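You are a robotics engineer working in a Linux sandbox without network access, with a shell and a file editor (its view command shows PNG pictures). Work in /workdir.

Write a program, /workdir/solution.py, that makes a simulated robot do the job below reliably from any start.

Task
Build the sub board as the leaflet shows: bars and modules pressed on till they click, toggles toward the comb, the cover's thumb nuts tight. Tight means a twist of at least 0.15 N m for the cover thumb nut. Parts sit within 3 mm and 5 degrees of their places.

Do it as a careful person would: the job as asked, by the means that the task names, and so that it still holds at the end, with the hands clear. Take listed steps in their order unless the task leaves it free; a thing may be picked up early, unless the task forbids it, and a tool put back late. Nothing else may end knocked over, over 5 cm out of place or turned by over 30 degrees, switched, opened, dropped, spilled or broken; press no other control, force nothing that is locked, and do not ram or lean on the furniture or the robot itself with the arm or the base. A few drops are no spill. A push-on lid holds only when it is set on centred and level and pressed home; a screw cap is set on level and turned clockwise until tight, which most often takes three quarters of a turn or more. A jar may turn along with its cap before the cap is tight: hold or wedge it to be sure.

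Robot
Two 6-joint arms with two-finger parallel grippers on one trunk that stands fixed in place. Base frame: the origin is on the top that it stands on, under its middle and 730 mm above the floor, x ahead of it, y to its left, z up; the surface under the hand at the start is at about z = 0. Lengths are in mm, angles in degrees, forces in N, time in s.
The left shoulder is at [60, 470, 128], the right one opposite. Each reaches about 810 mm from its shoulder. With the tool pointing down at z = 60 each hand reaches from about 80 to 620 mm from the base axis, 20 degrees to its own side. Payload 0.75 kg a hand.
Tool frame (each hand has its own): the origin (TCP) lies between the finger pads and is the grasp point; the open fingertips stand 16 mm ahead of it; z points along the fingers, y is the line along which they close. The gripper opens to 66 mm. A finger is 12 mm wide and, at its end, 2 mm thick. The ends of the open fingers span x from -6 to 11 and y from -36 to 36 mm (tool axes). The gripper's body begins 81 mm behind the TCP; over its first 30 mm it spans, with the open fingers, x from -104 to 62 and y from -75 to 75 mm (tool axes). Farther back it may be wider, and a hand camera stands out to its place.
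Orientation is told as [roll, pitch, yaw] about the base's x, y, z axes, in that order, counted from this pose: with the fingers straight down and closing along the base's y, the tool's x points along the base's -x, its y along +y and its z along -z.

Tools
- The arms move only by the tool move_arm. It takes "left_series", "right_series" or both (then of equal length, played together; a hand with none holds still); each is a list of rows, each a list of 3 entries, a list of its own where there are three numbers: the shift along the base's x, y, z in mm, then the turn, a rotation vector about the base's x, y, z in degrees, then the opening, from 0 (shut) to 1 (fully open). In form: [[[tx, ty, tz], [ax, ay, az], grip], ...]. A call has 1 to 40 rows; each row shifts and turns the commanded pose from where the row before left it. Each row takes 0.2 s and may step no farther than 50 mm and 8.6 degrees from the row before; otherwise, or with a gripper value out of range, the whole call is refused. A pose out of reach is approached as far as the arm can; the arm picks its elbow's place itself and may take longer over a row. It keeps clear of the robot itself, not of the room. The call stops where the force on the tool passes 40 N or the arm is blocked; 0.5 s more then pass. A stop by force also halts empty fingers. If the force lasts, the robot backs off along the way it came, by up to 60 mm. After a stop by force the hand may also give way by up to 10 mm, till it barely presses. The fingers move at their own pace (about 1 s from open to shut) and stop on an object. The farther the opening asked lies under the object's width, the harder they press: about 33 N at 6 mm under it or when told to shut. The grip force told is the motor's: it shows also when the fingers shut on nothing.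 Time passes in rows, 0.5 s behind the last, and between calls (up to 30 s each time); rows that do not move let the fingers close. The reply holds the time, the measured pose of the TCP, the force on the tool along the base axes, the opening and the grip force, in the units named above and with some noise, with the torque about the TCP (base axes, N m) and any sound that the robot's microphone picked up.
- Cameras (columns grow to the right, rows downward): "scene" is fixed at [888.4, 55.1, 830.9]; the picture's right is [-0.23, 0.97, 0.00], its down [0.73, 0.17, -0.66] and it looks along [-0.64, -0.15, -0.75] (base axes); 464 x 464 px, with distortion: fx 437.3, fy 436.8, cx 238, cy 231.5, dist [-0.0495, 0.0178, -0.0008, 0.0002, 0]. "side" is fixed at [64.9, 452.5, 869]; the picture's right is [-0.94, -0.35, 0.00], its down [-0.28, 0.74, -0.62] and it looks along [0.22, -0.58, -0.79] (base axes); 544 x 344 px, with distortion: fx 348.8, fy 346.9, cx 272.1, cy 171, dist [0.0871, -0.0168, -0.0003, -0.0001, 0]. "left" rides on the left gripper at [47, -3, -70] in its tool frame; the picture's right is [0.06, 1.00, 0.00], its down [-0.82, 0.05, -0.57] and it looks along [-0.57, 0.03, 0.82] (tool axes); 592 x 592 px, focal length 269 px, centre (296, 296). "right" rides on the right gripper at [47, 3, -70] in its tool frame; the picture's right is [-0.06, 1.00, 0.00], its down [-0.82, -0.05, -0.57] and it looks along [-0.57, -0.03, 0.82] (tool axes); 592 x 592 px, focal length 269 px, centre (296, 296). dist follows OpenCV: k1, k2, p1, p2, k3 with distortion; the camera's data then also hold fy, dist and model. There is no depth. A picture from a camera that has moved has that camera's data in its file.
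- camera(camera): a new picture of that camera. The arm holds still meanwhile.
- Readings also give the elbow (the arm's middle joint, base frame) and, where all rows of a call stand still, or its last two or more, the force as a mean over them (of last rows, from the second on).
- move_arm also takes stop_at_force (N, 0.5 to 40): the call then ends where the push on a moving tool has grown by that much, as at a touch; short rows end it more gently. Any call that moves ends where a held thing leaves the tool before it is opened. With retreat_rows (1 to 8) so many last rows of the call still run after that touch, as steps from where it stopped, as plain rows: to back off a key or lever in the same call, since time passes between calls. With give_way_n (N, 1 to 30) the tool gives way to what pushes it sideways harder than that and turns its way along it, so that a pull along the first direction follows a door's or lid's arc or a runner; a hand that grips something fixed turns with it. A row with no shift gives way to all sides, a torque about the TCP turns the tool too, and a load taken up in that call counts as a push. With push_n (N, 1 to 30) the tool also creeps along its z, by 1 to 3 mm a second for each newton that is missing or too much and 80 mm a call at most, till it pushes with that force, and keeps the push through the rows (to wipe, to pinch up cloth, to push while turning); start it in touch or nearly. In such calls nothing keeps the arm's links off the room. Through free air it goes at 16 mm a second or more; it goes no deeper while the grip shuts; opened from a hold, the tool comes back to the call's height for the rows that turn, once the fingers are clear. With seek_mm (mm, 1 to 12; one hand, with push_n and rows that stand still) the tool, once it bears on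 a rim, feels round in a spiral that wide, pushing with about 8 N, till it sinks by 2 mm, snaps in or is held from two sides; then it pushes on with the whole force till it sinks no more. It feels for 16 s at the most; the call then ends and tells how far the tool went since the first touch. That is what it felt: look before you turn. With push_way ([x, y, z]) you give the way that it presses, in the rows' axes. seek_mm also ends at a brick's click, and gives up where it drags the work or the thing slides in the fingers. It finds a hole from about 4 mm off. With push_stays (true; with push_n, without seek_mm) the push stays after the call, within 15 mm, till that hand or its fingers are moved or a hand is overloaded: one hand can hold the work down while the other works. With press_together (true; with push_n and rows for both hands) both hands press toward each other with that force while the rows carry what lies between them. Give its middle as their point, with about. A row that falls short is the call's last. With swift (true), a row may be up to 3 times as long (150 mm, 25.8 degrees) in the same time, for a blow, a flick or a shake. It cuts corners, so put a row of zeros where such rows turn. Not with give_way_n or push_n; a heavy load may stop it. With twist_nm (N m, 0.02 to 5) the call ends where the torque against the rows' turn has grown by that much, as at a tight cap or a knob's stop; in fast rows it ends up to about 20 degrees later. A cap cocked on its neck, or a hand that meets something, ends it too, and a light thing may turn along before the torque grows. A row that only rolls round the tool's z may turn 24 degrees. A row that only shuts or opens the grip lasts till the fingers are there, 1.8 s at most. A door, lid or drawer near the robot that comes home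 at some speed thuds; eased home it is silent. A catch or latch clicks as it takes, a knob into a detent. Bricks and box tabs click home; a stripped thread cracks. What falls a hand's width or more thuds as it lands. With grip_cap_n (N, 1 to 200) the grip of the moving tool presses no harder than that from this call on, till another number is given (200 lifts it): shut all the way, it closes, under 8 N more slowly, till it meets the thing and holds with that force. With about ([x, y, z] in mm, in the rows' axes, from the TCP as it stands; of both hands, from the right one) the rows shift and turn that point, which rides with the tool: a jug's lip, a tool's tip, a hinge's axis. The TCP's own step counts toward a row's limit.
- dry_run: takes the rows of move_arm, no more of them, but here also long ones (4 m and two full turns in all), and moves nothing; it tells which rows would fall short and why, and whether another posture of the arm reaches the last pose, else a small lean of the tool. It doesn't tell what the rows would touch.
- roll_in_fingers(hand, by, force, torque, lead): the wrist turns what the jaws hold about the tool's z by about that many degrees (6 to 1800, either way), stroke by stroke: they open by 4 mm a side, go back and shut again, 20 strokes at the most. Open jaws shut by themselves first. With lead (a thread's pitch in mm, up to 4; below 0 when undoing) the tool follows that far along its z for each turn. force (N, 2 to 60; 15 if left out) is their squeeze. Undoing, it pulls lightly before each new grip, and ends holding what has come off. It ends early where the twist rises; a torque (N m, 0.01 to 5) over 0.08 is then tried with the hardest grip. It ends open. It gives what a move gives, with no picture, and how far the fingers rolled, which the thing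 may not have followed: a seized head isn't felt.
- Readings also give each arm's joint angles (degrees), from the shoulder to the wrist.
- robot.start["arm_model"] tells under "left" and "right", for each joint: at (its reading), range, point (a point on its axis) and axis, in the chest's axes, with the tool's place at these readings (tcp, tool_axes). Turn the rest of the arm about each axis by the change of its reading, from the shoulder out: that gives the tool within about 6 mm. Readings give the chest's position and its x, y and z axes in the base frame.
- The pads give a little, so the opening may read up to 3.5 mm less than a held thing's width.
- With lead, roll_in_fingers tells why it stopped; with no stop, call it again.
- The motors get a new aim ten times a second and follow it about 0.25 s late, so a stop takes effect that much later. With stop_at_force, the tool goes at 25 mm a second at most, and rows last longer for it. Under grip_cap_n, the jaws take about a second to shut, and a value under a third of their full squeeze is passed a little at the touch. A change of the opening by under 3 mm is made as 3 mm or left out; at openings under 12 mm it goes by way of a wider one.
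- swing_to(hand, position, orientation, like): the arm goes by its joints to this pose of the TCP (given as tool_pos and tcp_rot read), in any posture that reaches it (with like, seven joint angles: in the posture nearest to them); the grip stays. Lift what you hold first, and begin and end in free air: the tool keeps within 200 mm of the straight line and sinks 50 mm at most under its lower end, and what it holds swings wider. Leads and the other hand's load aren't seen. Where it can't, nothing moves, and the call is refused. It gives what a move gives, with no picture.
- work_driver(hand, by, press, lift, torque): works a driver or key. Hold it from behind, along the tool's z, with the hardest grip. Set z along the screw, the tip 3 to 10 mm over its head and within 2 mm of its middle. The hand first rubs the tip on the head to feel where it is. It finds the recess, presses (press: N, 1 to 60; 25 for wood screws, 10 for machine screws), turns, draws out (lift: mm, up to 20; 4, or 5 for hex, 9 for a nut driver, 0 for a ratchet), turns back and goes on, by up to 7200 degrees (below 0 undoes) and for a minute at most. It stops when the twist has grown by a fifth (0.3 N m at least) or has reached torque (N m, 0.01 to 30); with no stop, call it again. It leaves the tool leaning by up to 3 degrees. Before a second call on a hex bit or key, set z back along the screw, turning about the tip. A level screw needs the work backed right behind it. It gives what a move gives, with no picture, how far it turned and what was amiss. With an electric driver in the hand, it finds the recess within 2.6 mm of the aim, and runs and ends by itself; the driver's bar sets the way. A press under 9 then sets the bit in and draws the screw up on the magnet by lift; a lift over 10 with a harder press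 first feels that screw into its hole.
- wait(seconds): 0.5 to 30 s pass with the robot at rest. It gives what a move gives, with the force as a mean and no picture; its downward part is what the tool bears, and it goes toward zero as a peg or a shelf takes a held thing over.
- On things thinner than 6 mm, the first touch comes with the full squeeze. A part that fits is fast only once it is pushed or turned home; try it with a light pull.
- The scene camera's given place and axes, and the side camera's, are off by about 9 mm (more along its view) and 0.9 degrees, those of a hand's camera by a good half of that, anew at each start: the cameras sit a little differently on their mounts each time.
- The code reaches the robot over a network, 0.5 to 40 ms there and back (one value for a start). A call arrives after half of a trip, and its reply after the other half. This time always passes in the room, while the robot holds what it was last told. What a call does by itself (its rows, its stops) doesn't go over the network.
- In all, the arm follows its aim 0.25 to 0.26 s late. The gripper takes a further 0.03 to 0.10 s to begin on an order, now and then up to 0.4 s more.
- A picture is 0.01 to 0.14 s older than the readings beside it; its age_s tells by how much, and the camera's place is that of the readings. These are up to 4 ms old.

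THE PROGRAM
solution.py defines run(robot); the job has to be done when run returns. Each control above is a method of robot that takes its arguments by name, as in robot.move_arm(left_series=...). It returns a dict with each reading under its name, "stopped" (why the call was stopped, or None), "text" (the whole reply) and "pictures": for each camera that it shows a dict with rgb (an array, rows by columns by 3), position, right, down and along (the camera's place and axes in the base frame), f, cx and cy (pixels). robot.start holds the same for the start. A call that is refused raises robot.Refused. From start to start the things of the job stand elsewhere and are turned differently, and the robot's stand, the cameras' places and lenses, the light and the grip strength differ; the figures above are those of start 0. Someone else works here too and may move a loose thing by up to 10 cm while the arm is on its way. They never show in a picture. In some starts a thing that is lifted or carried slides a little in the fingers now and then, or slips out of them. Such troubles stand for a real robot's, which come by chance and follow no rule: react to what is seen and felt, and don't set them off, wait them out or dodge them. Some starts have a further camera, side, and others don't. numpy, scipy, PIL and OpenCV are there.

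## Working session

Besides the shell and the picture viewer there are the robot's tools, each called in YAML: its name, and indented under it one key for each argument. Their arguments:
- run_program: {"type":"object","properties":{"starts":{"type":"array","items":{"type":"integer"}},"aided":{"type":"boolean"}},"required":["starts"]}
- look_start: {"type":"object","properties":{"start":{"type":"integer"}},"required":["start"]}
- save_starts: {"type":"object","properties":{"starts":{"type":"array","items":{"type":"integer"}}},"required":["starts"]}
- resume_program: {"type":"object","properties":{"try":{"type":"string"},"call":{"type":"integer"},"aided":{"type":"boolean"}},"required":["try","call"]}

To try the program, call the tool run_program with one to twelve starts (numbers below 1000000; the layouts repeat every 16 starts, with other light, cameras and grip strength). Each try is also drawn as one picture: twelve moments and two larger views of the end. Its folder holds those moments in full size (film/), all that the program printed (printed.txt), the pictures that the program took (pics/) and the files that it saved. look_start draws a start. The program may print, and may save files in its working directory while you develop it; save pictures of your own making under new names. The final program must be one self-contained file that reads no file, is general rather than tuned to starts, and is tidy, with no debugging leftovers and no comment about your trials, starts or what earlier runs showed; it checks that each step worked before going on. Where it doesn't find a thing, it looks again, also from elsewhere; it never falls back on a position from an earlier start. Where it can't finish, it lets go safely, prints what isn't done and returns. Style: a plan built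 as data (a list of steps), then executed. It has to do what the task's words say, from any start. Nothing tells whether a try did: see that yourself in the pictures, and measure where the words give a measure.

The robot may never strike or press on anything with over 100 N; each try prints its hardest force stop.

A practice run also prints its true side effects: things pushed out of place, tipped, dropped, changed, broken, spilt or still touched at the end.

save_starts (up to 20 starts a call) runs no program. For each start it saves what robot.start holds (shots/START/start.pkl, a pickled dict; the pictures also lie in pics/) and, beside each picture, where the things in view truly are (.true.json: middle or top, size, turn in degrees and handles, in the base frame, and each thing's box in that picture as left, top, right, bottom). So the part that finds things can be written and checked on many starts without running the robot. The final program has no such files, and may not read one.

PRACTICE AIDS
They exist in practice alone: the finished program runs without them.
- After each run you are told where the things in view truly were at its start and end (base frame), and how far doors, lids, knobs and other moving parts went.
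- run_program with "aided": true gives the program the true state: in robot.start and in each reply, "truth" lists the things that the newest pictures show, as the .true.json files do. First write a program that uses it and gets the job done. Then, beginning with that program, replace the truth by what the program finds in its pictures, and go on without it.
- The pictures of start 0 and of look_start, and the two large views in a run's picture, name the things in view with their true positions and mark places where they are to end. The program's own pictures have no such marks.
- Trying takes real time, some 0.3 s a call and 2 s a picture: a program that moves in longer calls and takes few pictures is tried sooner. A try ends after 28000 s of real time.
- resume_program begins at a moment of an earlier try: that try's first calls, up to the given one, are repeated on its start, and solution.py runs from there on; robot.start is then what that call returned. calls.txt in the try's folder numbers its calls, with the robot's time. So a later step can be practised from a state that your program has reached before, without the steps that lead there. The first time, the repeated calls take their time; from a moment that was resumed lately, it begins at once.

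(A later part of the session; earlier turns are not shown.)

```bash
cd /workdir/dev; cat src/30_vision.py src/35_search.py
```

```text
# ----------------------------------------------------------------------------------------------
# Pictures, and fitting shapes to their edges
# ----------------------------------------------------------------------------------------------
class View:
    """A picture, its camera's frame, and the fingers that stand in front of it."""

    def __init__(self, picture, frame, blinds=()):
        self.rgb = np.asarray(picture['rgb'], np.float32)
        self.focal = picture['f']
        self.centre = np.array([picture['cx'], picture['cy']]) - 0.5
        if np.any(picture.get('dist', 0)):
            lens = np.array([[self.focal, 0, self.centre[0]], [0, picture['fy'], self.centre[1]], [0, 0, 1]])
            ideal = lens.copy()
            ideal[1, 1] = self.focal
            self.rgb = cv2.undistort(self.rgb, lens, np.asarray(picture['dist'], float), None, ideal)
        self.size = np.array(self.rgb.shape[1::-1])
        self.frame, self.blinds, self.located = frame, blinds, False

    @property
    def eye(self):
        return self.frame[:3, 3]

    def project(self, points):
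        local = carry(inverse(self.frame), points)
        depth = local[..., 2]
        return self.centre + self.focal * local[..., :2] / np.maximum(depth, 1e-3)[..., None], depth

    def inside(self, pixels, margin=0):
        return np.all((pixels >= margin) & (pixels <= self.size - 1 - margin), axis=-1)

    def local_rays(self, pixels):
        return np.c_[(pixels - self.centre) / self.focal, np.ones(len(pixels))]

    def rays(self, pixels):
        return self.local_rays(pixels) @ self.frame[:3, :3].T

    def blind_depth(self, pixels):
        """How far along each pixel's ray a finger begins."""
        rays, depth = self.local_rays(pixels), np.full(len(pixels), np.inf)
        for planes in self.blinds:
            rate = rays @ planes[:, :3].T
            reach = -planes[:, 3] / np.where(np.abs(rate) < 1e-9, 1e-9, rate)
            enter = np.where(rate < 0, reach, 0).max(1)
            leave = np.where(rate >= 0, reach, np.inf).min(1)
            depth = np.where(enter < leave, np.minimum(depth, enter), depth)
        return depth

    def sample(self, pixels):
        grid = pixels.astype(np.float32).reshape(len(pixels), -1, 2)
        values = cv2.remap(self.rgb, grid, None, cv2.INTER_LINEAR, borderMode=cv2.BORDER_REPLICATE)
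        return values.reshape(pixels.shape[:-1] + (3,))


Edges = namedtuple('Edges', 'points tangents owner contrast weight')


def image_normals(view, points, tangents):
    pixels, depth = view.project(points)
    way = unit(view.project(points + 0.1 * tangents)[0] - pixels)
    return pixels, np.c_[-way[:, 1], way[:, 0]], depth


def seen_edges(view, body, scene, most=700):
    """The body's edge points that show in the view, and the change of colour expected across each."""
    points, tangents, owner = body.shape.edges(carry(inverse(body.frame), view.eye))
    world, way = carry(body.frame, points), tangents @ body.frame[:3, :3].T
    pixels, normals, depth = image_normals(view, world, way)
    length = np.linalg.norm(np.cross(way, unit(world - view.eye)), axis=1) * body.shape.spacing * view.focal
    length /= np.maximum(depth, 1)
    rows = np.flatnonzero(view.inside(pixels, 4) & (depth > 15) & (length > 0.25))
    rows = rows[::len(rows) // (4 * most) + 1]
    across = np.array([-1.4, -0.12, 0.12, 1.4])
    probes = (pixels[rows, None] + across[:, None] * normals[rows, None]).reshape(-1, 2)
    hits = cast([body] + [b for b in scene if b.name != body.name], view.eye, view.rays(probes))
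    reach, material, own = hits.depth.reshape(-1, 4), hits.material.reshape(-1, 4), hits.body.reshape(-1, 4) == 0
    facing, depth = hits.normal.reshape(-1, 4, 3), depth[rows]
    reach = np.minimum(reach, 1e5)

    def differ(i, j, jump):
        return ((material[:, i] != material[:, j]) | ((facing[:, i] * facing[:, j]).sum(1) < 0.6)
                | (np.abs(reach[:, i] - reach[:, j]) > jump))

    stroke = owner[rows] < 0
    slack = 0.5 + depth / 200
    on_it = ((np.abs(reach[:, 1:3] - depth[:, None]) < slack[:, None]) & own[:, 1:3]).any(1)
    good = on_it & (reach[:, 1:3].min(1) > depth - slack) & (stroke | differ(1, 2, 2 * slack))
    wide = (pixels[rows, None] + np.array([-3, 3])[:, None] * normals[rows, None]).reshape(-1, 2)
    good &= view.blind_depth(wide).reshape(-1, 2).min(1) > depth
    colour = PALETTE[material] * (0.65 + 0.35 * facing[..., 2:])
    contrast = np.log(colour[:, 2] / colour[:, 1])
    same = material[:, 1] == material[:, 2]
    contrast[(material[:, 1:3] < 0).any(1) | stroke] = 0
    weight = np.minimum(length[rows] / 4, 1.0) * np.where(same & ~stroke, 0.4, 1.0)
    weight *= np.where(differ(0, 1, 12 * slack) | differ(2, 3, 12 * slack), 0.25, 1.0)
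    keep = np.flatnonzero(good)
    keep = keep[::len(keep) // most + 1]
    rows = rows[keep]
    return Edges(points[rows], tangents[rows], owner[rows], contrast[keep], weight[keep])


STEP = 0.5


def edge_profiles(view, pixels, normals, edges, span):
    """How well the picture shows each edge, at half-pixel steps across it."""
    steps = np.arange(-span - 2.5, span + 2.6, STEP)
    spots = pixels[:, None] + steps[:, None] * normals[:, None]
    along = 1.3 * np.c_[normals[:, 1], -normals[:, 0]][:, None]
    colour = (view.sample(spots) + view.sample(spots + along) + view.sample(spots - along)) / 3
    x = np.arange(-5, 6) * STEP
    bell = np.exp(-x ** 2 / (2 * 0.7 ** 2))
    level = cv2.filter2D(colour, -1, np.full((1, 11), 1 / 11))[:, 5:-5] + 25
    slope = cv2.filter2D(colour, -1, (x * bell / (x * x * bell).sum())[None])[:, 5:-5]
    slope /= cv2.blur(level, (21, 1))
    size = np.linalg.norm(edges.contrast, axis=1)[:, None]
    signed = (slope * unit(edges.contrast)[:, None]).sum(2)
    vague = np.clip(1 - size / 1.2, 0.1, 1)
    response = np.maximum(signed, 0) * (1 - vague) + vague * np.linalg.norm(slope, axis=2)
    dark = edges.owner < 0
    if dark.any():
        curve = (x * x - (x * x * bell).sum() / bell.sum()) * bell
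        ridge = cv2.filter2D(colour[dark], -1, (curve / np.abs(curve).sum())[None])[:, 5:-5] / level[dark]
        response[dark] = 3 * np.maximum(ridge.mean(2), 0)
    return response ** 2 / (response ** 2 + 0.06 ** 2), response


def profile_peaks(quality, response, span):
    """Offsets of the profiles' peaks, and their strength (zero where there is no peak)."""
    left, mid, right = response[:, :-2], response[:, 1:-1], response[:, 2:]
    peak = (mid > left) & (mid >= right)
    fine = np.where(peak, 0.5 * (right - left) / np.maximum(2 * mid - left - right, 1e-9), 0)
    places = (np.arange(1, response.shape[1] - 1) + fine) * STEP - span
    beside = cv2.dilate(mid, np.ones((1, 11), np.uint8))
    strength = np.where(peak, quality[:, 1:-1] * mid / np.maximum(beside, 1e-9), 0)
    best = np.argsort(-strength, axis=1)[:, :8]
    return np.take_along_axis(places, best, 1), np.take_along_axis(strength, best, 1)


def edge_rates(view, world, normals, pivot):
    """Pixels that each edge point moves across its edge as its body is nudged about pivot."""
    local = carry(inverse(view.frame), world)
    push = np.c_[normals, -(normals * local[:, :2]).sum(1) / local[:, 2]] * (view.focal / local[:, 2:])
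    push = push @ view.frame[:3, :3].T
    return np.c_[push, np.cross(world - pivot, push) * RAD]


def match_peaks(places, strength, expected, width):
    """Each edge point's likeliest offset, and how far to trust it."""
    odds = strength * np.exp(-0.5 * ((places - expected[:, None]) / width) ** 2)
    best = odds.argmax(1)
    rows = np.arange(len(best))
    return places[rows, best], odds[rows, best] ** 2 / (odds.sum(1) + 0.15) ** 2 * 1.3, odds[rows, best]


Fit = namedtuple('Fit', 'step spread score support')
PIXEL_NOISE = 1.3


def fit_step(rates, weight, quality, response, span, mean, spread, rng, search):
    """The small step, near a prior, that best lays edge points on their peaks."""
    places, strength = profile_peaks(quality, response, span)
    stiffness = np.linalg.inv(spread)
    starts = [np.zeros(6)]
    if search:
        some = np.arange(len(weight))[::len(weight) // 250 + 1]
        blur = max(1.2, span / 12)
        soft = cv2.GaussianBlur(cv2.dilate(quality[some], np.ones((1, 3), np.uint8)), (0, 1), blur / STEP)
        trials = mean + rng.normal(size=(search, 6)) @ np.linalg.cholesky(spread).T
        for narrow in (0.35, 0.15, 0):
            moves = trials @ rates[some].T
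            index = np.clip(np.rint((moves + span) / STEP), 0, soft.shape[1] - 1).astype(int)
            worth = (soft[np.arange(len(some)), index] * (np.abs(moves) < span)) @ weight[some]
            worth *= 1 - 0.004 * (((trials - mean) @ stiffness) * (trials - mean)).sum(1)
            order, leaders = np.argsort(-worth)[:300], []
            while len(order) and len(leaders) < (24 if narrow else 5):
                leaders.append(order[0])
                order = order[np.sqrt(((moves[order] - moves[order[0]]) ** 2).mean(1)) > blur]
            trials = trials[leaders]
            if narrow:
                jitter = rng.normal(size=(len(trials), search // 40, 6)) @ np.linalg.cholesky(spread).T
                jitter[:, 0] = 0
                trials = (trials[:, None] + narrow * jitter).reshape(-1, 6)
        starts += list(trials)
    fits = []
    for step in starts:
        for width in ((2.5, 2.0, 1.5, 1.2, 1.0, 0.8) if search else (1.5, 1.2, 1.0, 0.8, 0.8)):
            target, trust, _ = match_peaks(places, strength, rates @ step, width)
            scaled = rates.T * (trust * weight / PIXEL_NOISE ** 2)
            total = scaled @ rates + stiffness
            step = np.linalg.solve(total, scaled @ target + stiffness @ mean)
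        score = match_peaks(places, strength, rates @ step, 0.8)[2] @ weight
        worth = score - 0.25 * (step - mean) @ stiffness @ (step - mean)
        fits.append((worth, Fit(step, np.linalg.inv(total), score / weight.sum(), weight.sum())))
    return max(fits, key=lambda f: f[0])[1]


def fit_frame(start, spread, measure, search=2000, rounds=3):
    """Fits a frame near start. measure(frame, span) gives rates, weights and profiles of edge points."""
    rng, frame, fit = np.random.default_rng(1), start, Fit(np.zeros(6), spread, 0.0, 0.0)
    wide = spread
    for k in range(rounds):
        hunt = search if k == 0 or (k == 1 and np.trace(wide) > 0) else 0
        found = measure(frame, wide if hunt else None)
        if found is None:
            return start, Fit(np.zeros(6), spread, 0.0, 0.0)
        rates, weight, quality, response, span = found
        mean = offset(start, frame)
        fit = fit_step(rates, weight, quality, response, span, mean if k == 0 or not hunt else 0 * mean,
                       wide if hunt else spread, rng, hunt)
        frame = nudged(frame, fit.step)
        wide = spread * (0.12 if span > 14 and k == 0 and rounds > 3 else 0)
    return frame, fit


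def measure_edges(groups, spread, sign=1):
    """Profiles for groups of (view, world points, world tangents, edges, pivot)."""
    placed = []
    for view, world, way, edges, pivot in groups:
        if len(world):
            pixels, normals, _ = image_normals(view, world, way)
            placed.append((view, pixels, normals, edges, sign * edge_rates(view, world, normals, pivot)))
    if sum(len(p[1]) for p in placed) < 8:
        return None
    rates = np.vstack([p[4] for p in placed])
    span = 5
    if spread is not None:
        span = int(np.clip(2.6 * np.percentile(np.sqrt(((rates @ spread) * rates).sum(1)), 80) + 2, 6, 60))
    profiles = [edge_profiles(*p[:4], span) for p in placed]
    return (rates, np.concatenate([p[3].weight for p in placed]), np.vstack([p[0] for p in profiles]),
            np.vstack([p[1] for p in profiles]), span)


def edge_group(view, body, scene, pivot, most=700):
    edges = seen_edges(view, body, scene, most)
    return view, carry(body.frame, edges.points), edges.tangents @ body.frame[:3, :3].T, edges, pivot


def fit_camera(view, marks, scene, spread, search=2000, rounds=3):
    """Moves the view's camera so that the marks, bodies with known places, match the picture."""
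    def measure(frame, wide):
        view.frame = frame
        return measure_edges([edge_group(view, mark, scene, view.eye) for mark in marks], wide, -1)

    view.frame, fit = fit_frame(view.frame, spread, measure, search, rounds)
    return fit


def fit_body(views, body, scene, spread, search=2000, rounds=3):
    """The body's frame that matches the views best. It turns about its middle, as spread says."""
    centre = pose(body.shape.middle)

    def measure(frame, wide):
        trial = body.moved(frame @ inverse(centre))
        return measure_edges([edge_group(view, trial, scene, frame[:3, 3], 400) for view in views], wide)

    frame, fit = fit_frame(body.frame @ centre, spread, measure, search, rounds)
    return frame @ inverse(centre), fit


def doubt(shift, rotation, axes=np.eye(3)):
    """A covariance for nudges, from standard deviations along and about the given axes."""
    both = np.kron(np.eye(2), axes)
    return both @ np.diag(np.r_[np.ones(3) * shift, np.ones(3) * rotation] ** 2) @ both.T
# ----------------------------------------------------------------------------------------------
# Searching pictures for a part: by its colours first, then by its edges
# ----------------------------------------------------------------------------------------------
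WORK_AREA = np.array([(30, -640, -5), (640, 400, 130)])
CELL = 2
Skin = namedtuple('Skin', 'points normals material area')
Find = namedtuple('Find', 'frame fit fill worth')
BELIEVED = 0.72


def tint(rgb):
    """Two measures of hue and one of brightness."""
    red, green, blue = np.moveaxis(np.log(np.asarray(rgb, np.float32) + 12), -1, 0)
    return np.stack([red - blue, green - (red + blue) / 2, (red + green + blue) / 3], axis=-1)


def tint_density(tints, usual):
    """How likely each tint is for a material whose usual tint is given."""
    hue = np.hypot(*usual[:2])
    way = usual[:2] / max(hue, 1e-6)
    widths = np.array([0.06 + 0.12 * hue, 0.02 + 0.05 * hue, 0.38], np.float32)
    away = tints - usual.astype(np.float32)
    if hue > 0.15:
        away = away @ np.array([[way[0], -way[1], 0], [way[1], way[0], 0], [0, 0, 1]], np.float32)
    return (1 + ((away / widths) ** 2).sum(-1) / 6) ** -4.5 / widths.prod()


@functools.cache
def skin_of(shape):
    """Sample points of a shape's outside, each with the area that it stands for."""
    pitch, rows = shape.radius / 45, []
    for axis, side in itertools.product(range(3), (1, -1)):
        ticks = [np.arange(low + pitch / 2, high, pitch) for low, high in shape.bounds.T]
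        ticks[axis] = [shape.middle[axis]]
        eye = shape.middle + 2000 * side * np.eye(3)[axis]
        rays = (np.array(list(itertools.product(*ticks))) - eye) / 2000
        depth, solid, normal = shape.cast(eye, rays)
        met = np.isfinite(depth)
        rows.append(np.c_[eye + rays[met] * depth[met, None], normal[met], shape.material[solid[met]],
                          pitch ** 2 * np.abs(normal[met, axis])])
    rows, kept = np.vstack(rows), []
    for material in np.unique(rows[:, 6]):
        own = np.random.default_rng(0).permutation(rows[rows[:, 6] == material])
        share = len(own) / len(rows)
        kept.append(own[:int(220 * share) + 14])
        kept[-1][:, 7] *= len(own) / len(kept[-1]) * (2.5 if share < 0.1 else 1)
    kept = np.vstack(kept).astype(np.float32)
    return Skin(kept[:, :3], kept[:, 3:6], kept[:, 6].astype(int), kept[:, 7])


class Evidence:
    """For each spot of a view: how much more it looks like each material than like the known scene."""

    def __init__(self, view, scene):
        self.view = view
        self.size = view.size // CELL
        columns, rows = np.meshgrid(*(np.arange(n) for n in self.size))
        pixels = CELL * np.c_[columns.ravel(), rows.ravel()] + (CELL - 1) / 2
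        self.rays = view.rays(pixels)
        hits = cast(scene, view.eye, self.rays)
        blind = cv2.erode(view.blind_depth(pixels).reshape(rows.shape), np.ones((3, 3), np.uint8)).ravel()
        self.depth = np.minimum(hits.depth, blind)
        self.material = np.where(blind < hits.depth, MATERIALS.index('black'), hits.material)
        self.open = (blind > hits.depth) & np.isfinite(hits.depth)
        tints = tint(cv2.resize(view.rgb, tuple(self.size), interpolation=cv2.INTER_AREA)).reshape(-1, 3)
        usual = tint(PALETTE)
        some = np.flatnonzero(self.open & (self.depth < 2 * view.eye[2]) & (hits.normal[:, 2] > 0.7))[::7]
        for _ in range(5 if len(some) else 0):
            away = tints[some] - usual[self.material[some]]
            agree = np.exp(-0.5 * ((away / (0.1, 0.05, 0.4)) ** 2).sum(1))
            usual += agree @ away / (agree.sum() + 5)
        self.density = np.array([tint_density(tints, colour - 0.15 * Z) for colour in usual])
        self.weigh()

    def weigh(self):
        expected = np.zeros(len(self.depth), np.float32)
        for material in np.unique(self.material[self.material >= 0]):
            near = cv2.dilate((self.material == material).astype(np.uint8).reshape(self.size[::-1]), None)
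            expected = np.maximum(expected, self.density[material] * near.ravel())
        anything = expected + 0.1 * self.density.max(0) + 0.1
        self.odds = np.maximum(np.log(self.density / anything + 1e-6), -2.3) / 2.3 * self.open

    def drop_large(self):
        """Leaves out unexplained patches that are too wide for a small part, such as the floor."""
        strange = (self.odds.max(0) > 0.2) | (self.material == MATERIALS.index('dark'))
        width = int(48 * self.view.focal / max(self.view.eye[2], 60) / CELL)
        patches = cv2.medianBlur(strange.astype(np.uint8).reshape(self.size[::-1]), 5)
        patches = cv2.morphologyEx(patches, cv2.MORPH_OPEN, cv2.getStructuringElement(cv2.MORPH_ELLIPSE, (width, width)))
        self.open &= cv2.dilate(patches, None, iterations=2).ravel() == 0
        self.odds *= self.open

    def add(self, body):
        hits = cast([body], self.view.eye, self.rays)
        first = hits.depth < self.depth
        self.depth[first], self.material[first] = hits.depth[first], hits.material[first]
        self.weigh()

    def likeness(self, skin, frames):
        """For each frame: the area of the skin that looks right less what looks wrong, and all that shows."""
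        seen = (inverse(self.view.frame) @ frames).astype(np.float32)
        local = carry_all(seen, skin.points)
        depth = np.maximum(local[..., 2], 1)
        facing = -np.einsum('fnk,fnk->fn', skin.normals @ np.swapaxes(seen[:, :3, :3], 1, 2), local)
        column, row = (((self.view.centre[k] + 0.5 + self.view.focal * local[..., k] / depth) / CELL).astype(int)
                       for k in (0, 1))
        inside = (column > 0) & (column < self.size[0]) & (row > 0) & (row < self.size[1])
        index = np.where(inside, row * self.size[0] + column, 0)
        shows = inside & (depth < self.depth[index] + 4) & self.open[index]
        area = np.maximum(facing, 0) / np.linalg.norm(local, axis=2) * skin.area * shows
        return (area * self.odds[skin.material, index]).sum(1), area.sum(1)

    def spots(self, skin, near, reach):
        """Points of the known scene that seem hidden by the skin's materials, their rays, and how surely."""
        odds = self.odds[np.unique(skin.material)].max(0).astype(np.float32).reshape(self.size[::-1])
        odds = cv2.blur(odds, (3, 3)).ravel()
        rows = np.flatnonzero((odds > 0.3) & self.open)
        points = self.view.eye + self.rays[rows] * self.depth[rows, None]
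        wanted = (np.all((points > WORK_AREA[0]) & (points < WORK_AREA[1]), axis=1)
                  & (np.linalg.norm(points[:, :2] - near[:2], axis=1) < reach))
        return np.c_[points, self.rays[rows], odds[rows] ** 2 * self.depth[rows] ** 2][wanted]


def laid_down(shape, relief, places, axes):
    """Frames of a shape with these axes and its middle over these places, lowered till it touches."""
    frames = pose(places - axes @ shape.middle, axes)
    points = carry_all(frames, shape.points[::len(shape.points) // 200 + 1])
    frames[:, 2, 3] -= (points[..., 2] - relief.under(points, -2)).min(1)
    return frames


def difference(kind, frames, frame):
    """How far the part's corners move at most between each of the frames and frame, twins counted alike."""
    corners = np.array(list(itertools.product(*kind.shape.bounds.T)))
    there = carry_all(frame @ np.array(kind.twins), corners)
    return np.linalg.norm(carry_all(frames, corners)[:, None] - there, axis=3).max(2).min(1)


def leaders(kind, frames, worth, among, count):
    """The best frames that are unlike each other and not all at one spot."""
    order, best = np.flatnonzero(among)[np.argsort(-worth[among])[:600]], []
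    places = carry_all(frames, kind.shape.middle[None])[:, 0, :2]
    while len(order) and len(best) < count:
        best.append(order[0])
        order = order[difference(kind, frames[order], frames[best[-1]]) > 0.4 * kind.shape.radius]
        same_spot = np.linalg.norm(places - places[best[-1]], axis=1) < kind.shape.radius
        if same_spot[best].sum() >= 0.6 * count:
            order = order[~same_spot[order]]
    return best


def guesses(kind, evidence, relief, near, reach):
    """The likeliest frames of a part by its colours, level ones and leaning ones."""
    rng, shape, skin = np.random.default_rng(2), kind.shape, skin_of(kind.shape)
    spots = [e.spots(skin, near, reach) for e in evidence]
    evidence = [e for e, found in zip(evidence, spots) if len(found) > 3]
    if not evidence:
        return []
    total, spots = 2500, np.vstack(spots)
    spots = spots[rng.choice(len(spots), total, p=spots[:, 6] / spots[:, 6].sum())]
    rests = np.array([swing(down, -Z) for down, _ in kind.rests])
    axes = turn(rng.uniform(0, 360, (total, 1)) * Z) @ rests[rng.integers(len(rests), size=total)]
    height = np.abs(axes[:, 2]) @ (shape.bounds[1] - shape.bounds[0]) * rng.uniform(0.3, 1, total)
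    places = spots[:, :3] + spots[:, 3:6] * (height / np.minimum(spots[:, 5], -0.3))[:, None]
    for scale, count in ((1, 40), (0.6, 26), (0.35, 16), (0.2, 12), (0.1, 8), (0, 6)):
        frames = laid_down(shape, relief, places, axes)
        worth = np.where(frames[:, 2, 3] < 110, sum(e.likeness(skin, frames)[0] for e in evidence), -np.inf)
        level = np.min([angle(axes @ down, -Z) for down, _ in kind.rests], axis=0) < 1
        best = leaders(kind, frames, worth, level, count) + leaders(kind, frames, worth, ~level, count // 2)
        if scale:
            parents = np.repeat(best, 30)
            jitter = rng.normal(size=(len(parents), 6)) * scale * np.r_[[0.3 * shape.radius] * 3, 25, 25, 25]
            jitter[:, 3:5] *= rng.random((len(parents), 1)) < np.where(level[parents, None], 0.25, 1)
            jitter[::30] = 0
            places, axes = places[parents] + jitter[:, :3], turn(jitter[:, 3:]) @ axes[parents]
    return [frames[i] for i in best if worth[i] > 0.3 * worth.max() > 0]


def confirm(part, frame, evidence, scene, relief, spread):
    """Fits the part's edges near frame, lying level if it will, and weighs the result."""
    shape, skin = part.shape, skin_of(part.shape)
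    views = [e.view for e in evidence if e.likeness(skin, frame[None])[1][0] > 0.15 * shape.radius ** 2]

    def weighed(frame, fit):
        right, area = np.sum([e.likeness(skin, frame[None]) for e in evidence], axis=0)[:, 0]
        fill = right / max(area, 0.5 * shape.radius ** 2)
        hover = frame[2, 3] - laid_down(shape, relief, carry(frame, shape.middle), frame[None, :3, :3])[0, 2, 3]
        return Find(frame, fit, fill, fit.score * min(1, fit.support / 12) + fill / 2 - max(abs(hover) - 2, 0) / 30)

    free = weighed(*fit_body(views, part.moved(frame), scene, spread, 600))
    axes = free.frame[:3, :3]
    down = min((axes @ down for down, _ in part.kind.rests), key=lambda down: down[2])
    if angle(down, -Z) > 16 or free.worth < BELIEVED - 0.25:
        return free
    frame = laid_down(shape, relief, carry(free.frame, shape.middle), (swing(down, -Z) @ axes)[None])[0]
    level = weighed(*fit_body(views, part.moved(frame), scene, doubt((2, 2, 0.6), (0.4, 0.4, 3)), 200, 2))
    return level if level.worth > free.worth - 0.04 else free._replace(worth=free.worth - 0.04)


def search(part, evidence, scene, relief, near=np.zeros(2), reach=np.inf):
    """The best find of the part within reach of near, or None."""
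    finds = [confirm(part, frame, evidence, scene, relief, doubt(2 + part.shape.radius / 30, 5))
             for frame in guesses(part.kind, evidence, relief, near, reach)]
    return max((find for find in finds if find.worth > BELIEVED), key=lambda find: find.worth, default=None)


def search_all(parts, views, scene):
    """Gives frames to those of the parts that the views show: the large ones first, the surest first."""
    scene, evidence = list(scene), [Evidence(view, scene) for view in views]

    def accept(part, find):
        part.frame = find.frame
        scene.append(part)
        for e in evidence:
            e.add(part)

    relief = Relief(scene)
    for part in parts:
        if part.nest is not None:
            find = confirm(part, part.nest, evidence, scene, relief, doubt(1.5, 1))
            if find.worth > BELIEVED + 0.05:
                accept(part, find)
    for least in (1e6, 8e4, 2e4, 0):
        wanted = [part for part in parts if part.frame is None and np.ptp(part.shape.bounds, axis=0).prod() > least]
        if least == 2e4:
            for e in evidence:
                e.drop_large()
        while wanted:
            relief = Relief(scene)
            finds = [(search(part, evidence, scene, relief), part) for part in {p.shape: p for p in wanted}.values()]
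            finds = sorted((pair for pair in finds if pair[0]), key=lambda pair: -pair[0].worth)
            taken = []
            for find, part in finds:
                if all(np.linalg.norm(carry(find.frame, part.shape.middle) - other.middle()) > other.shape.radius
                       for other in taken):
                    accept(part, find)
                    taken.append(part)
            wanted = [part for part in wanted if part.frame is None and any(part.shape is p.shape for _, p in finds)]
```

```bash
cd /workdir/dev; cat src/40_arm.py src/50_plan.py
```

```text
# ----------------------------------------------------------------------------------------------
# An arm: its kinematics, what its camera has taught about them, and its moves
# ----------------------------------------------------------------------------------------------
UPPER_ARM, CRANK, FOREARM, WRIST_TO_TOOL = 305.94, 11.31, 300.0, 199.7
JOINT_LOW, JOINT_HIGH = np.array([-150, -95, 10, -150, 8, -172]), np.array([150, 68, 174, 150, 123, 172])
FINGERS_DOWN = np.diag([-1.0, 1.0, -1.0])
SETTLED = np.array([1, 1, 0.6, 0.6, 0.6, 0.6])


def hinge(axis, degrees):
    cos, sin = np.cos(degrees * RAD), np.sin(degrees * RAD)
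    i, j = (axis + 1) % 3, (axis + 2) % 3
    axes = np.zeros(np.shape(degrees) + (3, 3))
    axes[..., axis, axis], axes[..., i, i], axes[..., j, j], axes[..., j, i], axes[..., i, j] = 1, cos, cos, sin, -sin
    return axes


def linkage(shoulder, joints):
    """The tool's frame, the elbow, the wrist, and the axes of the six joints."""
    q = np.moveaxis(joints, -1, 0)
    turret = hinge(2, q[0])
    elbow = shoulder + UPPER_ARM * (turret @ hinge(1, q[1] + CRANK))[..., 2]
    fore = turret @ hinge(1, q[1] + q[2]) @ hinge(2, q[3])
    wrist = elbow + FOREARM * fore[..., 2]
    hand = fore @ hinge(1, q[4]) @ hinge(2, q[5])
    axes = [turret[..., 2], turret[..., 1], turret[..., 1], fore[..., 2], fore[..., 1], hand[..., 2]]
    return pose(wrist + WRIST_TO_TOOL * hand[..., 2], hand), elbow, wrist, axes


def solve_joints(shoulder, frames):
    """The joints, elbow up, that put the tool at these frames or as near as the arm stretches."""
    axes = frames[..., :3, :3]
    wrist = frames[..., :3, 3] - WRIST_TO_TOOL * axes[..., 2] - shoulder
    out = np.hypot(wrist[..., 0], wrist[..., 1])
    cos = (out ** 2 + wrist[..., 2] ** 2 - UPPER_ARM ** 2 - FOREARM ** 2) / (2 * UPPER_ARM * FOREARM)
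    bend = np.arccos(np.clip(cos, -1, 1))
    lean = np.arctan2(out, wrist[..., 2]) - np.arctan2(FOREARM * np.sin(bend), UPPER_ARM + FOREARM * np.cos(bend))
    turret = np.arctan2(wrist[..., 1], wrist[..., 0])
    rest = np.swapaxes(hinge(2, turret / RAD) @ hinge(1, (lean + bend) / RAD), -1, -2) @ axes
    return np.stack([turret, lean - CRANK * RAD, bend + CRANK * RAD, np.arctan2(rest[..., 1, 2], rest[..., 0, 2]),
                     np.arccos(np.clip(rest[..., 2, 2], -1, 1)), np.arctan2(rest[..., 2, 1], -rest[..., 2, 0])],
                    axis=-1) / RAD


def joint_room(joints):
    """Degrees between the joints and their nearest limit; a stretched elbow counts as one."""
    room = np.minimum(joints - JOINT_LOW, JOINT_HIGH - joints).min(-1)
    return np.minimum(room, joints[..., 2] - 33)


def gravity_load(shoulder, joints):
    """The torque of the arm's own weight on each joint, in N m."""
    tool, elbow, wrist, axes = linkage(shoulder, joints)
    weights = [(1, 7.8, shoulder + 0.75 * (elbow - shoulder)), (2, 7.3, elbow + 0.62 * (wrist - elbow)),
               (5, 9.5, carry(tool, (-7, 0, -102)))]
    return np.array([sum(weight * np.cross(Z, place - pivot) @ axis for last, weight, place in weights if j <= last)
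                     for j, (pivot, axis) in enumerate(zip([shoulder, shoulder, elbow] + [wrist] * 3, axes))]) / 1000


class Calibration:
    """A Kalman filter for where the tool truly is in the kit's frame, given the joint readings."""
    OFFSET, SAG, BASE, TOOL, LOCAL = (slice(6 * i, 6 * i + 6) for i in range(5))
    LOCAL_DOUBT = np.array([0.8, 0.8, 1.0, 0.25, 0.25, 0.2])
    USUAL_LOAD = np.array([0, 6, 4, 0, 0, 0])

    def __init__(self, shoulder, base):
        self.shoulder, self.base = shoulder, base
        self.state = np.zeros(30)
        self.spread = np.diag(np.r_[1, 0.7, 0.7, 3.2, 2.5, 1.5, 0, 0.1, 0.3, 1, 1, 0, 7, 7, 5, 0.3, 0.3, 0.6,
                                    1, 1, 2, 0.3, 0.3, 0.5, self.LOCAL_DOUBT] ** 2)

    def base_frame(self, state=None):
        return nudged(self.base, (self.state if state is None else state)[self.BASE])

    def tool(self, joints, state=None):
        state = self.state if state is None else state
        load = gravity_load(self.shoulder, joints) - self.USUAL_LOAD
        read = linkage(self.shoulder, joints + state[self.OFFSET] + state[self.SAG] * load)[0]
        return nudged(self.base_frame(state) @ read @ nudged(pose(), state[self.TOOL]), state[self.LOCAL])

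    def rough_joints(self, frames):
        read = inverse(self.base_frame()) @ frames @ inverse(nudged(pose(), self.state[self.TOOL]))
        return solve_joints(self.shoulder, read) - self.state[self.OFFSET]

    def rough_linkage(self, joints):
        tool, elbow, wrist, _ = linkage(self.shoulder, joints + self.state[self.OFFSET])
        base = self.base_frame()
        return base @ tool @ nudged(pose(), self.state[self.TOOL]), carry(base, elbow), carry(base, wrist)

    def joints(self, frame):
        joints = wanted = self.rough_joints(frame)
        for _ in range(3):
            joints = joints + wrapped(wanted - self.rough_joints(self.tool(joints)))
        return joints

    def travelled(self, degrees):
        keep = np.ones(30)
        keep[self.LOCAL] = np.exp(-np.linalg.norm(degrees) / 60)
        self.state *= keep
        self.spread *= np.outer(keep, keep)
        self.spread[self.LOCAL, self.LOCAL] += np.diag((1 - keep[self.LOCAL] ** 2) * self.LOCAL_DOUBT ** 2)

    def loosen(self, shift):
        """Allows for a board that has slid on the table."""
        self.spread[self.BASE, self.BASE] += doubt((shift, shift, 0), (0, 0, shift / 8))

    def predict(self, joints, mount):
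        """The camera's frame, how it follows the state, and its doubt."""
        camera = self.tool(joints) @ mount
        rates = np.array([offset(self.tool(joints, self.state + 0.01 * e) @ mount, camera) for e in np.eye(30)]).T
        rates *= 100
        return camera, rates, rates @ self.spread @ rates.T + doubt(0.25, 0.08)

    def correct(self, rates, before, step, after):
        gain = self.spread @ rates.T @ np.linalg.inv(before)
        self.state += gain @ step
        self.spread += gain @ (after - before) @ gain.T


class Lag:
    """Learns by how much each joint trails its command: a bias, sag under load, and friction."""

    def __init__(self):
        self.state = np.array([[0, 0, 0.06], [0.2, -0.17, 0.7], [0, -0.1, 0.4], [0, -0.3, 0.17], [0, -0.3, 0.23],
                               [0, 0, 0.12]])
        self.spread = np.array([np.diag([0.5, 0.3 if j > 2 else 0.05, 0.1 + 0.3 * self.state[j, 2]]) ** 2
                                for j in range(6)])

    def expect(self, load, way):
        return (self.state * np.c_[np.ones(6), load, way]).sum(1)

    def learn(self, load, way, lag, moved, noise):
        terms = np.c_[np.ones(6), load, way]
        for j in np.flatnonzero(moved):
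            gain = self.spread[j] @ terms[j] / (terms[j] @ self.spread[j] @ terms[j] + noise ** 2)
            self.state[j] += gain * (lag[j] - self.state[j] @ terms[j])
            self.spread[j] -= np.outer(gain, terms[j] @ self.spread[j])

    def forget(self, degrees):
        self.spread[:, 0, 0] += degrees ** 2


def eased(frames, step):
    """The frames of rows that follow a path with a gentle start and end, at most step mm apart."""
    shifts = np.linalg.norm(np.diff(frames[:, :3, 3], axis=0), axis=1)
    turns = np.linalg.norm(rotvec(frames[1:, :3, :3] @ np.swapaxes(frames[:-1, :3, :3], 1, 2)), axis=1)
    way = np.r_[0, np.cumsum(np.maximum(shifts / step, turns / min(7.5, step / 3)) + 1e-9)]
    count = 1
    while True:
        pace = np.minimum(0.4 * np.minimum(np.arange(1, count + 1), np.arange(count, 0, -1)), 1)
        if pace.sum() >= way[-1]:
            break
        count += 1
    places = np.interp(np.cumsum(pace) / pace.sum() * way[-1], way, np.arange(len(way)))
    index = np.minimum(places.astype(int), len(frames) - 2)
    return [nudged(frames[i], (p - i) * offset(frames[i + 1], frames[i])) for i, p in zip(index, places)]


class Arm:
    def __init__(self, robot, side, base):
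        self.robot, self.side = robot, side
        self.shoulder = np.array([60, 470 if side == 'left' else -470, 127.9])
        self.calibration, self.lag = Calibration(self.shoulder, base), Lag()
        self.mount = nominal_mount(side)
        self.grip, self.way, self.parked = 1.0, np.zeros(6), False
        self.held, self.in_hand = None, None
        self.read(robot.start)
        self.assume_command()

    def read(self, reply):
        side = self.side
        axes = Rotation.from_euler('xyz', reply[side + '_tcp_rot'], degrees=True).as_matrix() @ FINGERS_DOWN
        self.reply, self.reading = reply, pose(reply[side + '_tool_pos'], axes)
        self.joints = solve_joints(self.shoulder, self.reading)
        self.opening, self.force = reply[side + '_opening'], np.array(reply[side + '_ft_force'])

    def assume_command(self):
        """Takes up the command anew after the robot has changed it by itself."""
        lag = self.lag.expect(gravity_load(self.shoulder, self.joints), self.way)
        self.command = linkage(self.shoulder, self.joints + lag)[0]
        self.lag.forget(0.5)

    def tool(self):
        return self.calibration.tool(self.joints)

    def call(self, control, **arguments):
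        before = self.joints
        self.read(getattr(self.robot, control)(**arguments))
        self.calibration.travelled(self.joints - before)
        self.parked = False
        return self.reply

    def play(self, frames, **options):
        """Commands these frames, one a row. Tells whether the arm got through them."""
        for first in range(0, len(frames), 40):
            rows = []
            for frame in frames[first:first + 40]:
                step = offset(frame, self.command)
                rows.append([step[:3].tolist(), step[3:].tolist(), self.grip])
                self.command = frame
            reply = self.call('move_arm', **{self.side + '_series': rows}, **options)
            if reply['stopped'] or 'out of reach' in reply['text']:
                self.assume_command()
                return False
        return True

    def follow(self, legs, step=40, **options):
        """Moves along legs, each an array of joint angles, and allows for the joints' lag."""
        frames, before, command = [], self.joints, self.command
        for leg in legs:
            last = leg[-1] - leg[-min(len(leg), 5)]
            self.way = np.where(np.abs(last) > 0.04, np.sign(last), self.way)
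            lead = self.lag.expect(gravity_load(self.shoulder, leg[-1]), self.way)
            old_lead = wrapped(solve_joints(self.shoulder, command) - leg[0])
            share = np.minimum(np.linspace(0, 3, len(leg)), 1)[:, None]
            path = linkage(self.shoulder, leg + old_lead + share * (lead - old_lead))[0]
            frames += eased(path, step)
            command = path[-1]
        if not self.play(frames, **options):
            return False
        far = np.abs(self.joints - before).max()
        self.lag.forget(min(0.2, 0.02 + far / 100))
        self.lag.learn(gravity_load(self.shoulder, self.joints), self.way,
                       wrapped(solve_joints(self.shoulder, self.command) - self.joints),
                       np.abs(last) > 0.04, 0.15 if step < 20 else 0.3)
        return True

    def straight(self, start, goal):
        """The joint angles of a straight way from the joint angles start to the tool frame goal."""
        end = self.calibration.joints(goal)
        path = solve_joints(self.shoulder, line(*linkage(self.shoulder, np.array([start, end]))[0], 16))
        return np.unwrap(np.vstack([start, path[1:]]), period=360, axis=0)

    def move(self, goal, step=12, **options):
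        return self.follow([self.straight(self.joints, goal)], step, **options)

    def settle(self, goal, tolerance, tries, point=(0, 0, TIP)):
        """Moves until the point of the tool is within tolerance of where it lies at goal."""
        for _ in range(tries):
            miss = offset(goal @ pose(point), self.tool() @ pose(point))
            if np.abs(miss * SETTLED).max() < tolerance:
                return True
            self.move(goal, 10)
        return False

    def set_opening(self, width, **options):
        self.grip = float(np.clip(width / FULL_OPENING, 0, 1))
        parked = self.parked
        self.play([self.command], **options)
        self.parked = parked

    def picture(self):
        """A new view, placed by the kinematics alone."""
        return self.view_of(self.robot.camera(camera=self.side)['pictures'][self.side])

    def view_of(self, picture):
        fingers = np.split(carry(inverse(self.mount), both_fingers(FINGER_HULL, self.opening)), 2)
        return View(picture, self.tool() @ self.mount, [ConvexHull(finger).equations for finger in fingers])

    def locate(self, view, marks, scene):
        """Corrects the view's place, and the calibration, by the marks. Gives the fit."""
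        camera, rates, spread = self.calibration.predict(self.joints, self.mount)
        rough = np.trace(spread[:3, :3]) > 25
        view.frame = camera
        fit = fit_camera(view, marks, scene, spread, 8000 if rough else 600, 5 if rough else 2)
        if fit.score > (0.5 if rough else 0.4) and fit.support > (150 if rough else 25):
            self.calibration.correct(rates, spread, offset(view.frame, camera), fit.spread)
            view.located = True
        else:
            view.frame = camera
        return fit

    def find_mount(self, views):
        """Finds how the camera sits on the gripper, from the fingers in views of known opening."""
        def measure(frame, wide):
            groups = []
            for view, opening in views:
                view.frame = frame
                groups.append(finger_edges(view, opening))
            return measure_edges(groups, wide, -1)

        start = nominal_mount(self.side)
        self.mount, fit = fit_frame(start, doubt((3, 3, 7), 0.45, start[:3, :3]), measure, 8000, 5)
        return fit.score


def nominal_mount(side):
    sign = 1 if side == 'right' else -1
    along = unit((-0.572, -0.035 * sign, 0.82))
    down = unit(np.cross(along, (-0.06 * sign, 1, 0)))
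    return pose((47.4, 3 * sign, -70), np.c_[np.cross(down, along), down, along])


def finger_edges(view, opening):
    points, ahead, weight = [], [], []
    for first, second, start, end, count, worth in FINGER_LINES:
        a, b = FINGER_CORNERS[first], FINGER_CORNERS[second]
        points.append(a + np.linspace(start, end, count)[:, None] * (b - a))
        ahead.append(points[-1] + unit(b - a))
        weight += [worth] * count
    points, ahead = both_fingers(np.vstack(points), opening), both_fingers(np.vstack(ahead), opening)
    seen = view.inside(view.project(points)[0], 4)
    edges = Edges(points[seen], (ahead - points)[seen], np.zeros(seen.sum(), int), np.zeros((seen.sum(), 3)),
                  np.tile(weight, 2)[seen])
    return view, edges.points, edges.tangents, edges, view.eye
# ----------------------------------------------------------------------------------------------
# Room to move: a map of heights, ways through the air, and routes of grasps
# ----------------------------------------------------------------------------------------------
@functools.lru_cache(maxsize=96)
def outline_heights(shape, frame_bytes):
    """The corner and the heights, mm by mm, of a shape seen from above."""
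    body = Body('', shape, np.frombuffer(frame_bytes).reshape(4, 4))
    corners = body.corners()
    low, high = np.floor(corners.min(0)[:2]).astype(int), np.ceil(corners.max(0)[:2]).astype(int)
    xs, ys = np.arange(low[0], high[0] + 1.0), np.arange(low[1], high[1] + 1.0)
    eye = np.r_[(low + high) / 2 + 0.01, 1e5]
    heights = np.empty((len(xs), len(ys)), np.float32)
    for first in range(0, len(xs), 50):
        x, y = np.meshgrid(xs[first:first + 50], ys, indexing='ij')
        rays = (np.c_[x.ravel(), y.ravel(), np.zeros(x.size)] - eye) / eye[2]
        heights[first:first + 50] = np.maximum(eye[2] - cast([body], eye, rays).depth, -500).reshape(x.shape)
    return low, heights


class Relief:
    """The heights of the table and of the bodies on it."""

    def __init__(self, bodies, low=(-120, -800), high=(840, 720)):
        self.low = np.array(low, int)
        self.heights = np.zeros(np.array(high, int) - self.low, np.float32)
        for body in bodies:
            corner, patch = outline_heights(body.shape, body.frame.tobytes())
            first = np.maximum(corner - self.low, 0)
            last = np.minimum(corner - self.low + patch.shape, self.heights.shape)
            if np.all(last > first):
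                here = self.heights[first[0]:last[0], first[1]:last[1]]
                skip = first - (corner - self.low)
                np.maximum(here, patch[skip[0]:skip[0] + len(here), skip[1]:skip[1] + here.shape[1]], out=here)
        self.maps = {}

    def grown(self, radius):
        """The cell size and the map in which each height spreads by radius, or shrinks."""
        if radius not in self.maps:
            cell = 1 if radius < 8 else 4
            heights = cv2.dilate(self.heights, np.ones((cell, cell), np.uint8), anchor=(0, 0))[::cell, ::cell]
            span = np.arange(-(abs(radius) // cell), abs(radius) // cell + 1)
            disc = (np.hypot(*np.meshgrid(span, span)) <= abs(radius) / cell + 0.3).astype(np.uint8)
            self.maps[radius] = cell, (cv2.dilate if radius > 0 else cv2.erode)(np.ascontiguousarray(heights), disc)
        return self.maps[radius]

    def under(self, points, radius=0):
        cell, heights = self.grown(radius)
        index = np.clip(((points[..., :2] - self.low + 0.5) / cell).astype(int), 0, np.array(heights.shape) - 1)
        return heights[index[..., 0], index[..., 1]]

    def gap(self, points, radius):
        """For each set of points, its least height over whatever stands within radius."""
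        return (points[..., 2] - self.under(points, radius)).min(-1)

    def hand_gap(self, tools, openings, radii=(2, 5, 12)):
        """The height that the gripper has to spare at each of these tool frames."""
        gap = self.gap(carry_all(tools, HAND_SKIN), radii[2]) - 6
        for points, radius, margin in ((FINGER_END, radii[0], 0.3), (FINGER_SHANK, radii[1], 2)):
            for side in (1, -1):
                aside = tools[:, None, :3, 1] * (side * np.reshape(openings, (-1, 1, 1)) / 2)
                gap = np.minimum(gap, self.gap(carry_all(tools, points * (1, side, 1)) + aside, radius) - margin)
        return gap

    def arm_gap(self, elbows, wrists):
        share = np.linspace(0, 0.8, 7)[:, None]
        return self.gap(wrists[:, None] + share * (elbows - wrists)[:, None], 44) - 40


def raised(arm, joints, height):
    """The joint angles of a way straight up, as far as the arm reaches, till the tool is at height."""
    tool = arm.calibration.rough_linkage(joints)[0]
    read = linkage(arm.shoulder, joints)[0]
    path = solve_joints(arm.shoulder, line(read, shifted(read, max(height - tool[2, 3], 0) * Z), 16))
    good = np.cumprod(joint_room(path) > min(joint_room(joints) - 1, -2)).astype(bool)
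    return np.vstack([joints, path[good][1:]])


def air_way(arm, end, relief, load):
    """Legs from where the arm is to the joint angles end: up, across and down. load rides with the tool."""
    best = None
    for height in range(40, 361, 20):
        up, down = raised(arm, arm.joints, height), raised(arm, end, height)[::-1]
        across = np.linspace(up[-1], down[0], 12 + int(np.abs(down[0] - up[-1]).max() / 2))
        tools, elbows, wrists = arm.calibration.rough_linkage(across)
        gap = min(relief.hand_gap(tools, arm.opening, (12, 12, 24)).min(), relief.arm_gap(elbows, wrists).min())
        if load is not None:
            gap = min(gap, relief.gap(carry_all(tools, load), 12).min())
        legs = [leg for leg in (up, across, down) if np.abs(leg[-1] - leg[0]).max() > 0.02]
        if best is None or gap > best[0] + 1:
            best = gap, legs
        if gap > 22:
            break
    return best


Grasps = namedtuple('Grasps', 'frames widths costs groups pinches')
Leg = namedtuple('Leg', 'arm grasp width pinch target')
APPROACH_GAP = 5.0
LEG_COST = 10.0


def list_grasps(kind):
    """Every tool frame, in the part's frame, that takes one of its pinches. Twins share a group."""
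    rows = []
    for number, pinch in enumerate(kind.pinches):
        first = -Z if abs(pinch.axis[2]) < 0.5 else X
        for group, (degrees, side) in enumerate(itertools.product(range(0, 360, 15), (1, -1))):
            along, across = turn(degrees * pinch.axis) @ first, side * pinch.axis
            pad = (0 if kind.twins is ANY_WAY and degrees == 0 else PAD_X, 0, TIP - PAD_DEPTH)
            frame = pose(pinch.point, np.c_[np.cross(across, along), across, along]) @ inverse(pose(pad))
            rows += [(twin @ frame, pinch.width, pinch.cost, 48 * number + group, number) for twin in kind.twins]
    return Grasps(*[np.array(column) for column in zip(*rows)])


def resting(kind, down, place=(0, 0, 0), yaw=0.0):
    """The frame of a part that rests with this direction down, its middle over place."""
    axes = turn(yaw * Z) @ swing(down, -Z)
    middle = axes @ kind.shape.middle
    return pose(np.array(place, float) - (middle[0], middle[1], (kind.shape.points @ axes[2]).min()), axes)


def open_grasps(kind, grasps, frame):
    """The grasps whose fingers can come straight down beside the part as it lies."""
    tools = frame @ grasps.frames
    rows = np.flatnonzero((angle(tools[:, :3, 2], -Z) < 66) & (np.abs(tools[:, 2, 1]) < 0.36))
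    if len(rows):
        lifted = shifted(frame, 300 * Z - frame[:3, 3])
        own = Relief([Body('', kind.shape, lifted)], (-200, -200), (200, 200))
        wide = grasps.widths[rows] + 2 * APPROACH_GAP
        rows = rows[own.hand_gap(lifted @ grasps.frames[rows], wide, (1, 3, 12)) > 0]
    return rows


def grasp_costs(arm, relief, tools, widths, final=False):
    """How awkward each tool frame is for the arm: infinite where it cannot be."""
    joints = arm.calibration.rough_joints(tools)
    room = np.minimum(joint_room(joints), joint_room(arm.calibration.rough_joints(shifted(tools, 35 * Z))))
    cost = np.full(len(tools), np.inf)
    rows = np.flatnonzero(room > 2)
    if len(rows):
        tools, widths = tools[rows], widths[rows]
        wide = widths + (6 if final else 2 * APPROACH_GAP)
        free = np.minimum(relief.hand_gap(tools, wide, (0, 2, 12) if final else (2, 5, 12)),
                          relief.arm_gap(*arm.calibration.rough_linkage(joints[rows])[1:])) > 0
        rows, tools, wide = rows[free], tools[free], wide[free]
    if len(rows):
        tilt = angle(tools[:, :3, 2], -Z)
        cost[rows] = ((tilt / (7.5 if final else 40)) ** 2 + 3 * (tools[:, 2, 1] / 0.2) ** 2
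                      + 4 * np.exp(-room[rows] / 8) + np.abs(joints[rows, 5]) / 150 + np.abs(joints[rows, 3]) / 90
                      + 3 * (relief.hand_gap(tools, wide, (4, 12, 24)) < 0))
    return cost


def free_spots(relief, radius, area, count=12):
    """Level, open places on the table or the board, well apart, the roomiest first."""
    x, y = np.meshgrid(np.arange(area[0][0], area[0][1], 10.0), np.arange(area[1][0], area[1][1], 10.0))
    spots = np.c_[x.ravel(), y.ravel(), np.zeros(x.size)]
    spots[:, 2] = relief.under(spots)
    reach = int(radius) + 6
    inside = np.minimum(spots[:, :2] - (BOARD_X[0], BOARD_Y[0]), (BOARD_X[1], BOARD_Y[1]) - spots[:, :2]).min(1)
    level = np.where(inside > 0, (inside > reach) & (np.abs(spots[:, 2] - BOARD_TOP) < 0.5), spots[:, 2] < 0.5)
    spots = spots[level & (relief.under(spots, reach) < spots[:, 2] + 0.5)]
    crowding = sum(np.minimum(relief.under(spots, reach + more) - spots[:, 2], 60) for more in (12, 32, 60, 92))
    chosen = []
    for spot in spots[np.argsort(crowding, kind='stable')]:
        if len(chosen) < count and all(np.linalg.norm(spot - other) > 75 for other in chosen):
            chosen.append(spot)
    return chosen


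def plan_route(part, goal, arms, relief, area, barred=()):
    """The cheapest chain of grasps and set-downs that brings the part to its goal; its first leg, and cost."""
    kind, grasps = part.kind, list_grasps(part.kind)
    groups = grasps.groups.max() + 1

    def costs(frames, rows, final=False):
        """For each frame, arm and group of grasps: the least cost, and the grasp that has it."""
        table, choice = np.full((len(frames), len(arms), groups), np.inf), np.zeros((len(frames), len(arms), groups), int)
        tools = (frames[:, None] @ grasps.frames[rows]).reshape(-1, 4, 4)
        for a, arm in enumerate(arms):
            cost = grasp_costs(arm, relief, tools, np.tile(grasps.widths[rows], len(frames)), final)
            cost = cost.reshape(len(frames), -1) + grasps.costs[rows] / 2
            for column, row in enumerate(rows):
                better = cost[:, column] < table[:, a, grasps.groups[row]]
                table[better, a, grasps.groups[row]] = cost[better, column]
                choice[better, a, grasps.groups[row]] = row
        return table.reshape(len(frames), -1), choice.reshape(len(frames), -1)

    start, start_choice = costs(part.frame[None], open_grasps(kind, grasps, part.frame))
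    for side, tool in barred:
        alike = np.abs(part.frame @ grasps.frames[start_choice[0]] - tool)[:, :3, :3].max((1, 2)) < 0.2
        start[0, alike & np.repeat([arm.side == side for arm in arms], groups)] += 6
    rows = open_grasps(kind, grasps, goal)
    finish, finish_choice = costs(goal[None], rows[grasps.pinches[rows] == 0], True)
    frames, table, choice, extra = [goal], finish, finish_choice, [0.0]
    if (start + finish).min() > LEG_COST:
        spots = free_spots(relief, np.hypot(*(kind.shape.bounds[1] - kind.shape.middle)[:2]), area)
        for down, cost in kind.rests:
            if cost is not None and spots:
                yaws = (0,) if kind.twins is ANY_WAY and down[2] else range(0, 360, 30)
                places = np.array([resting(kind, down, spot, yaw) for spot in spots for yaw in yaws])
                more = costs(places, open_grasps(kind, grasps, places[0]))
                frames, extra = frames + list(places), extra + [cost] * len(places)
                table, choice = np.vstack([table, more[0]]), np.vstack([choice, more[1]])
    to_go = np.r_[0, np.full(len(frames) - 1, np.inf)]
    for _ in range(4):
        holding = (table + to_go[:, None]).min(0) + LEG_COST
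        to_go[1:] = np.minimum(to_go, (table + holding).min(1) + extra)[1:]
    totals = start + table + to_go[:, None] + LEG_COST
    place, column = np.unravel_index(totals.argmin(), totals.shape)
    if not np.isfinite(totals[place, column]):
        return None, np.inf
    taken, left = start_choice[0, column], choice[place, column]
    target = frames[place] @ grasps.frames[left] @ inverse(grasps.frames[taken])
    leg = Leg(arms[column // groups], grasps.frames[taken], grasps.widths[taken], grasps.pinches[taken], target)
    return leg._replace(target=(target, place == 0)), totals[place, column]
```

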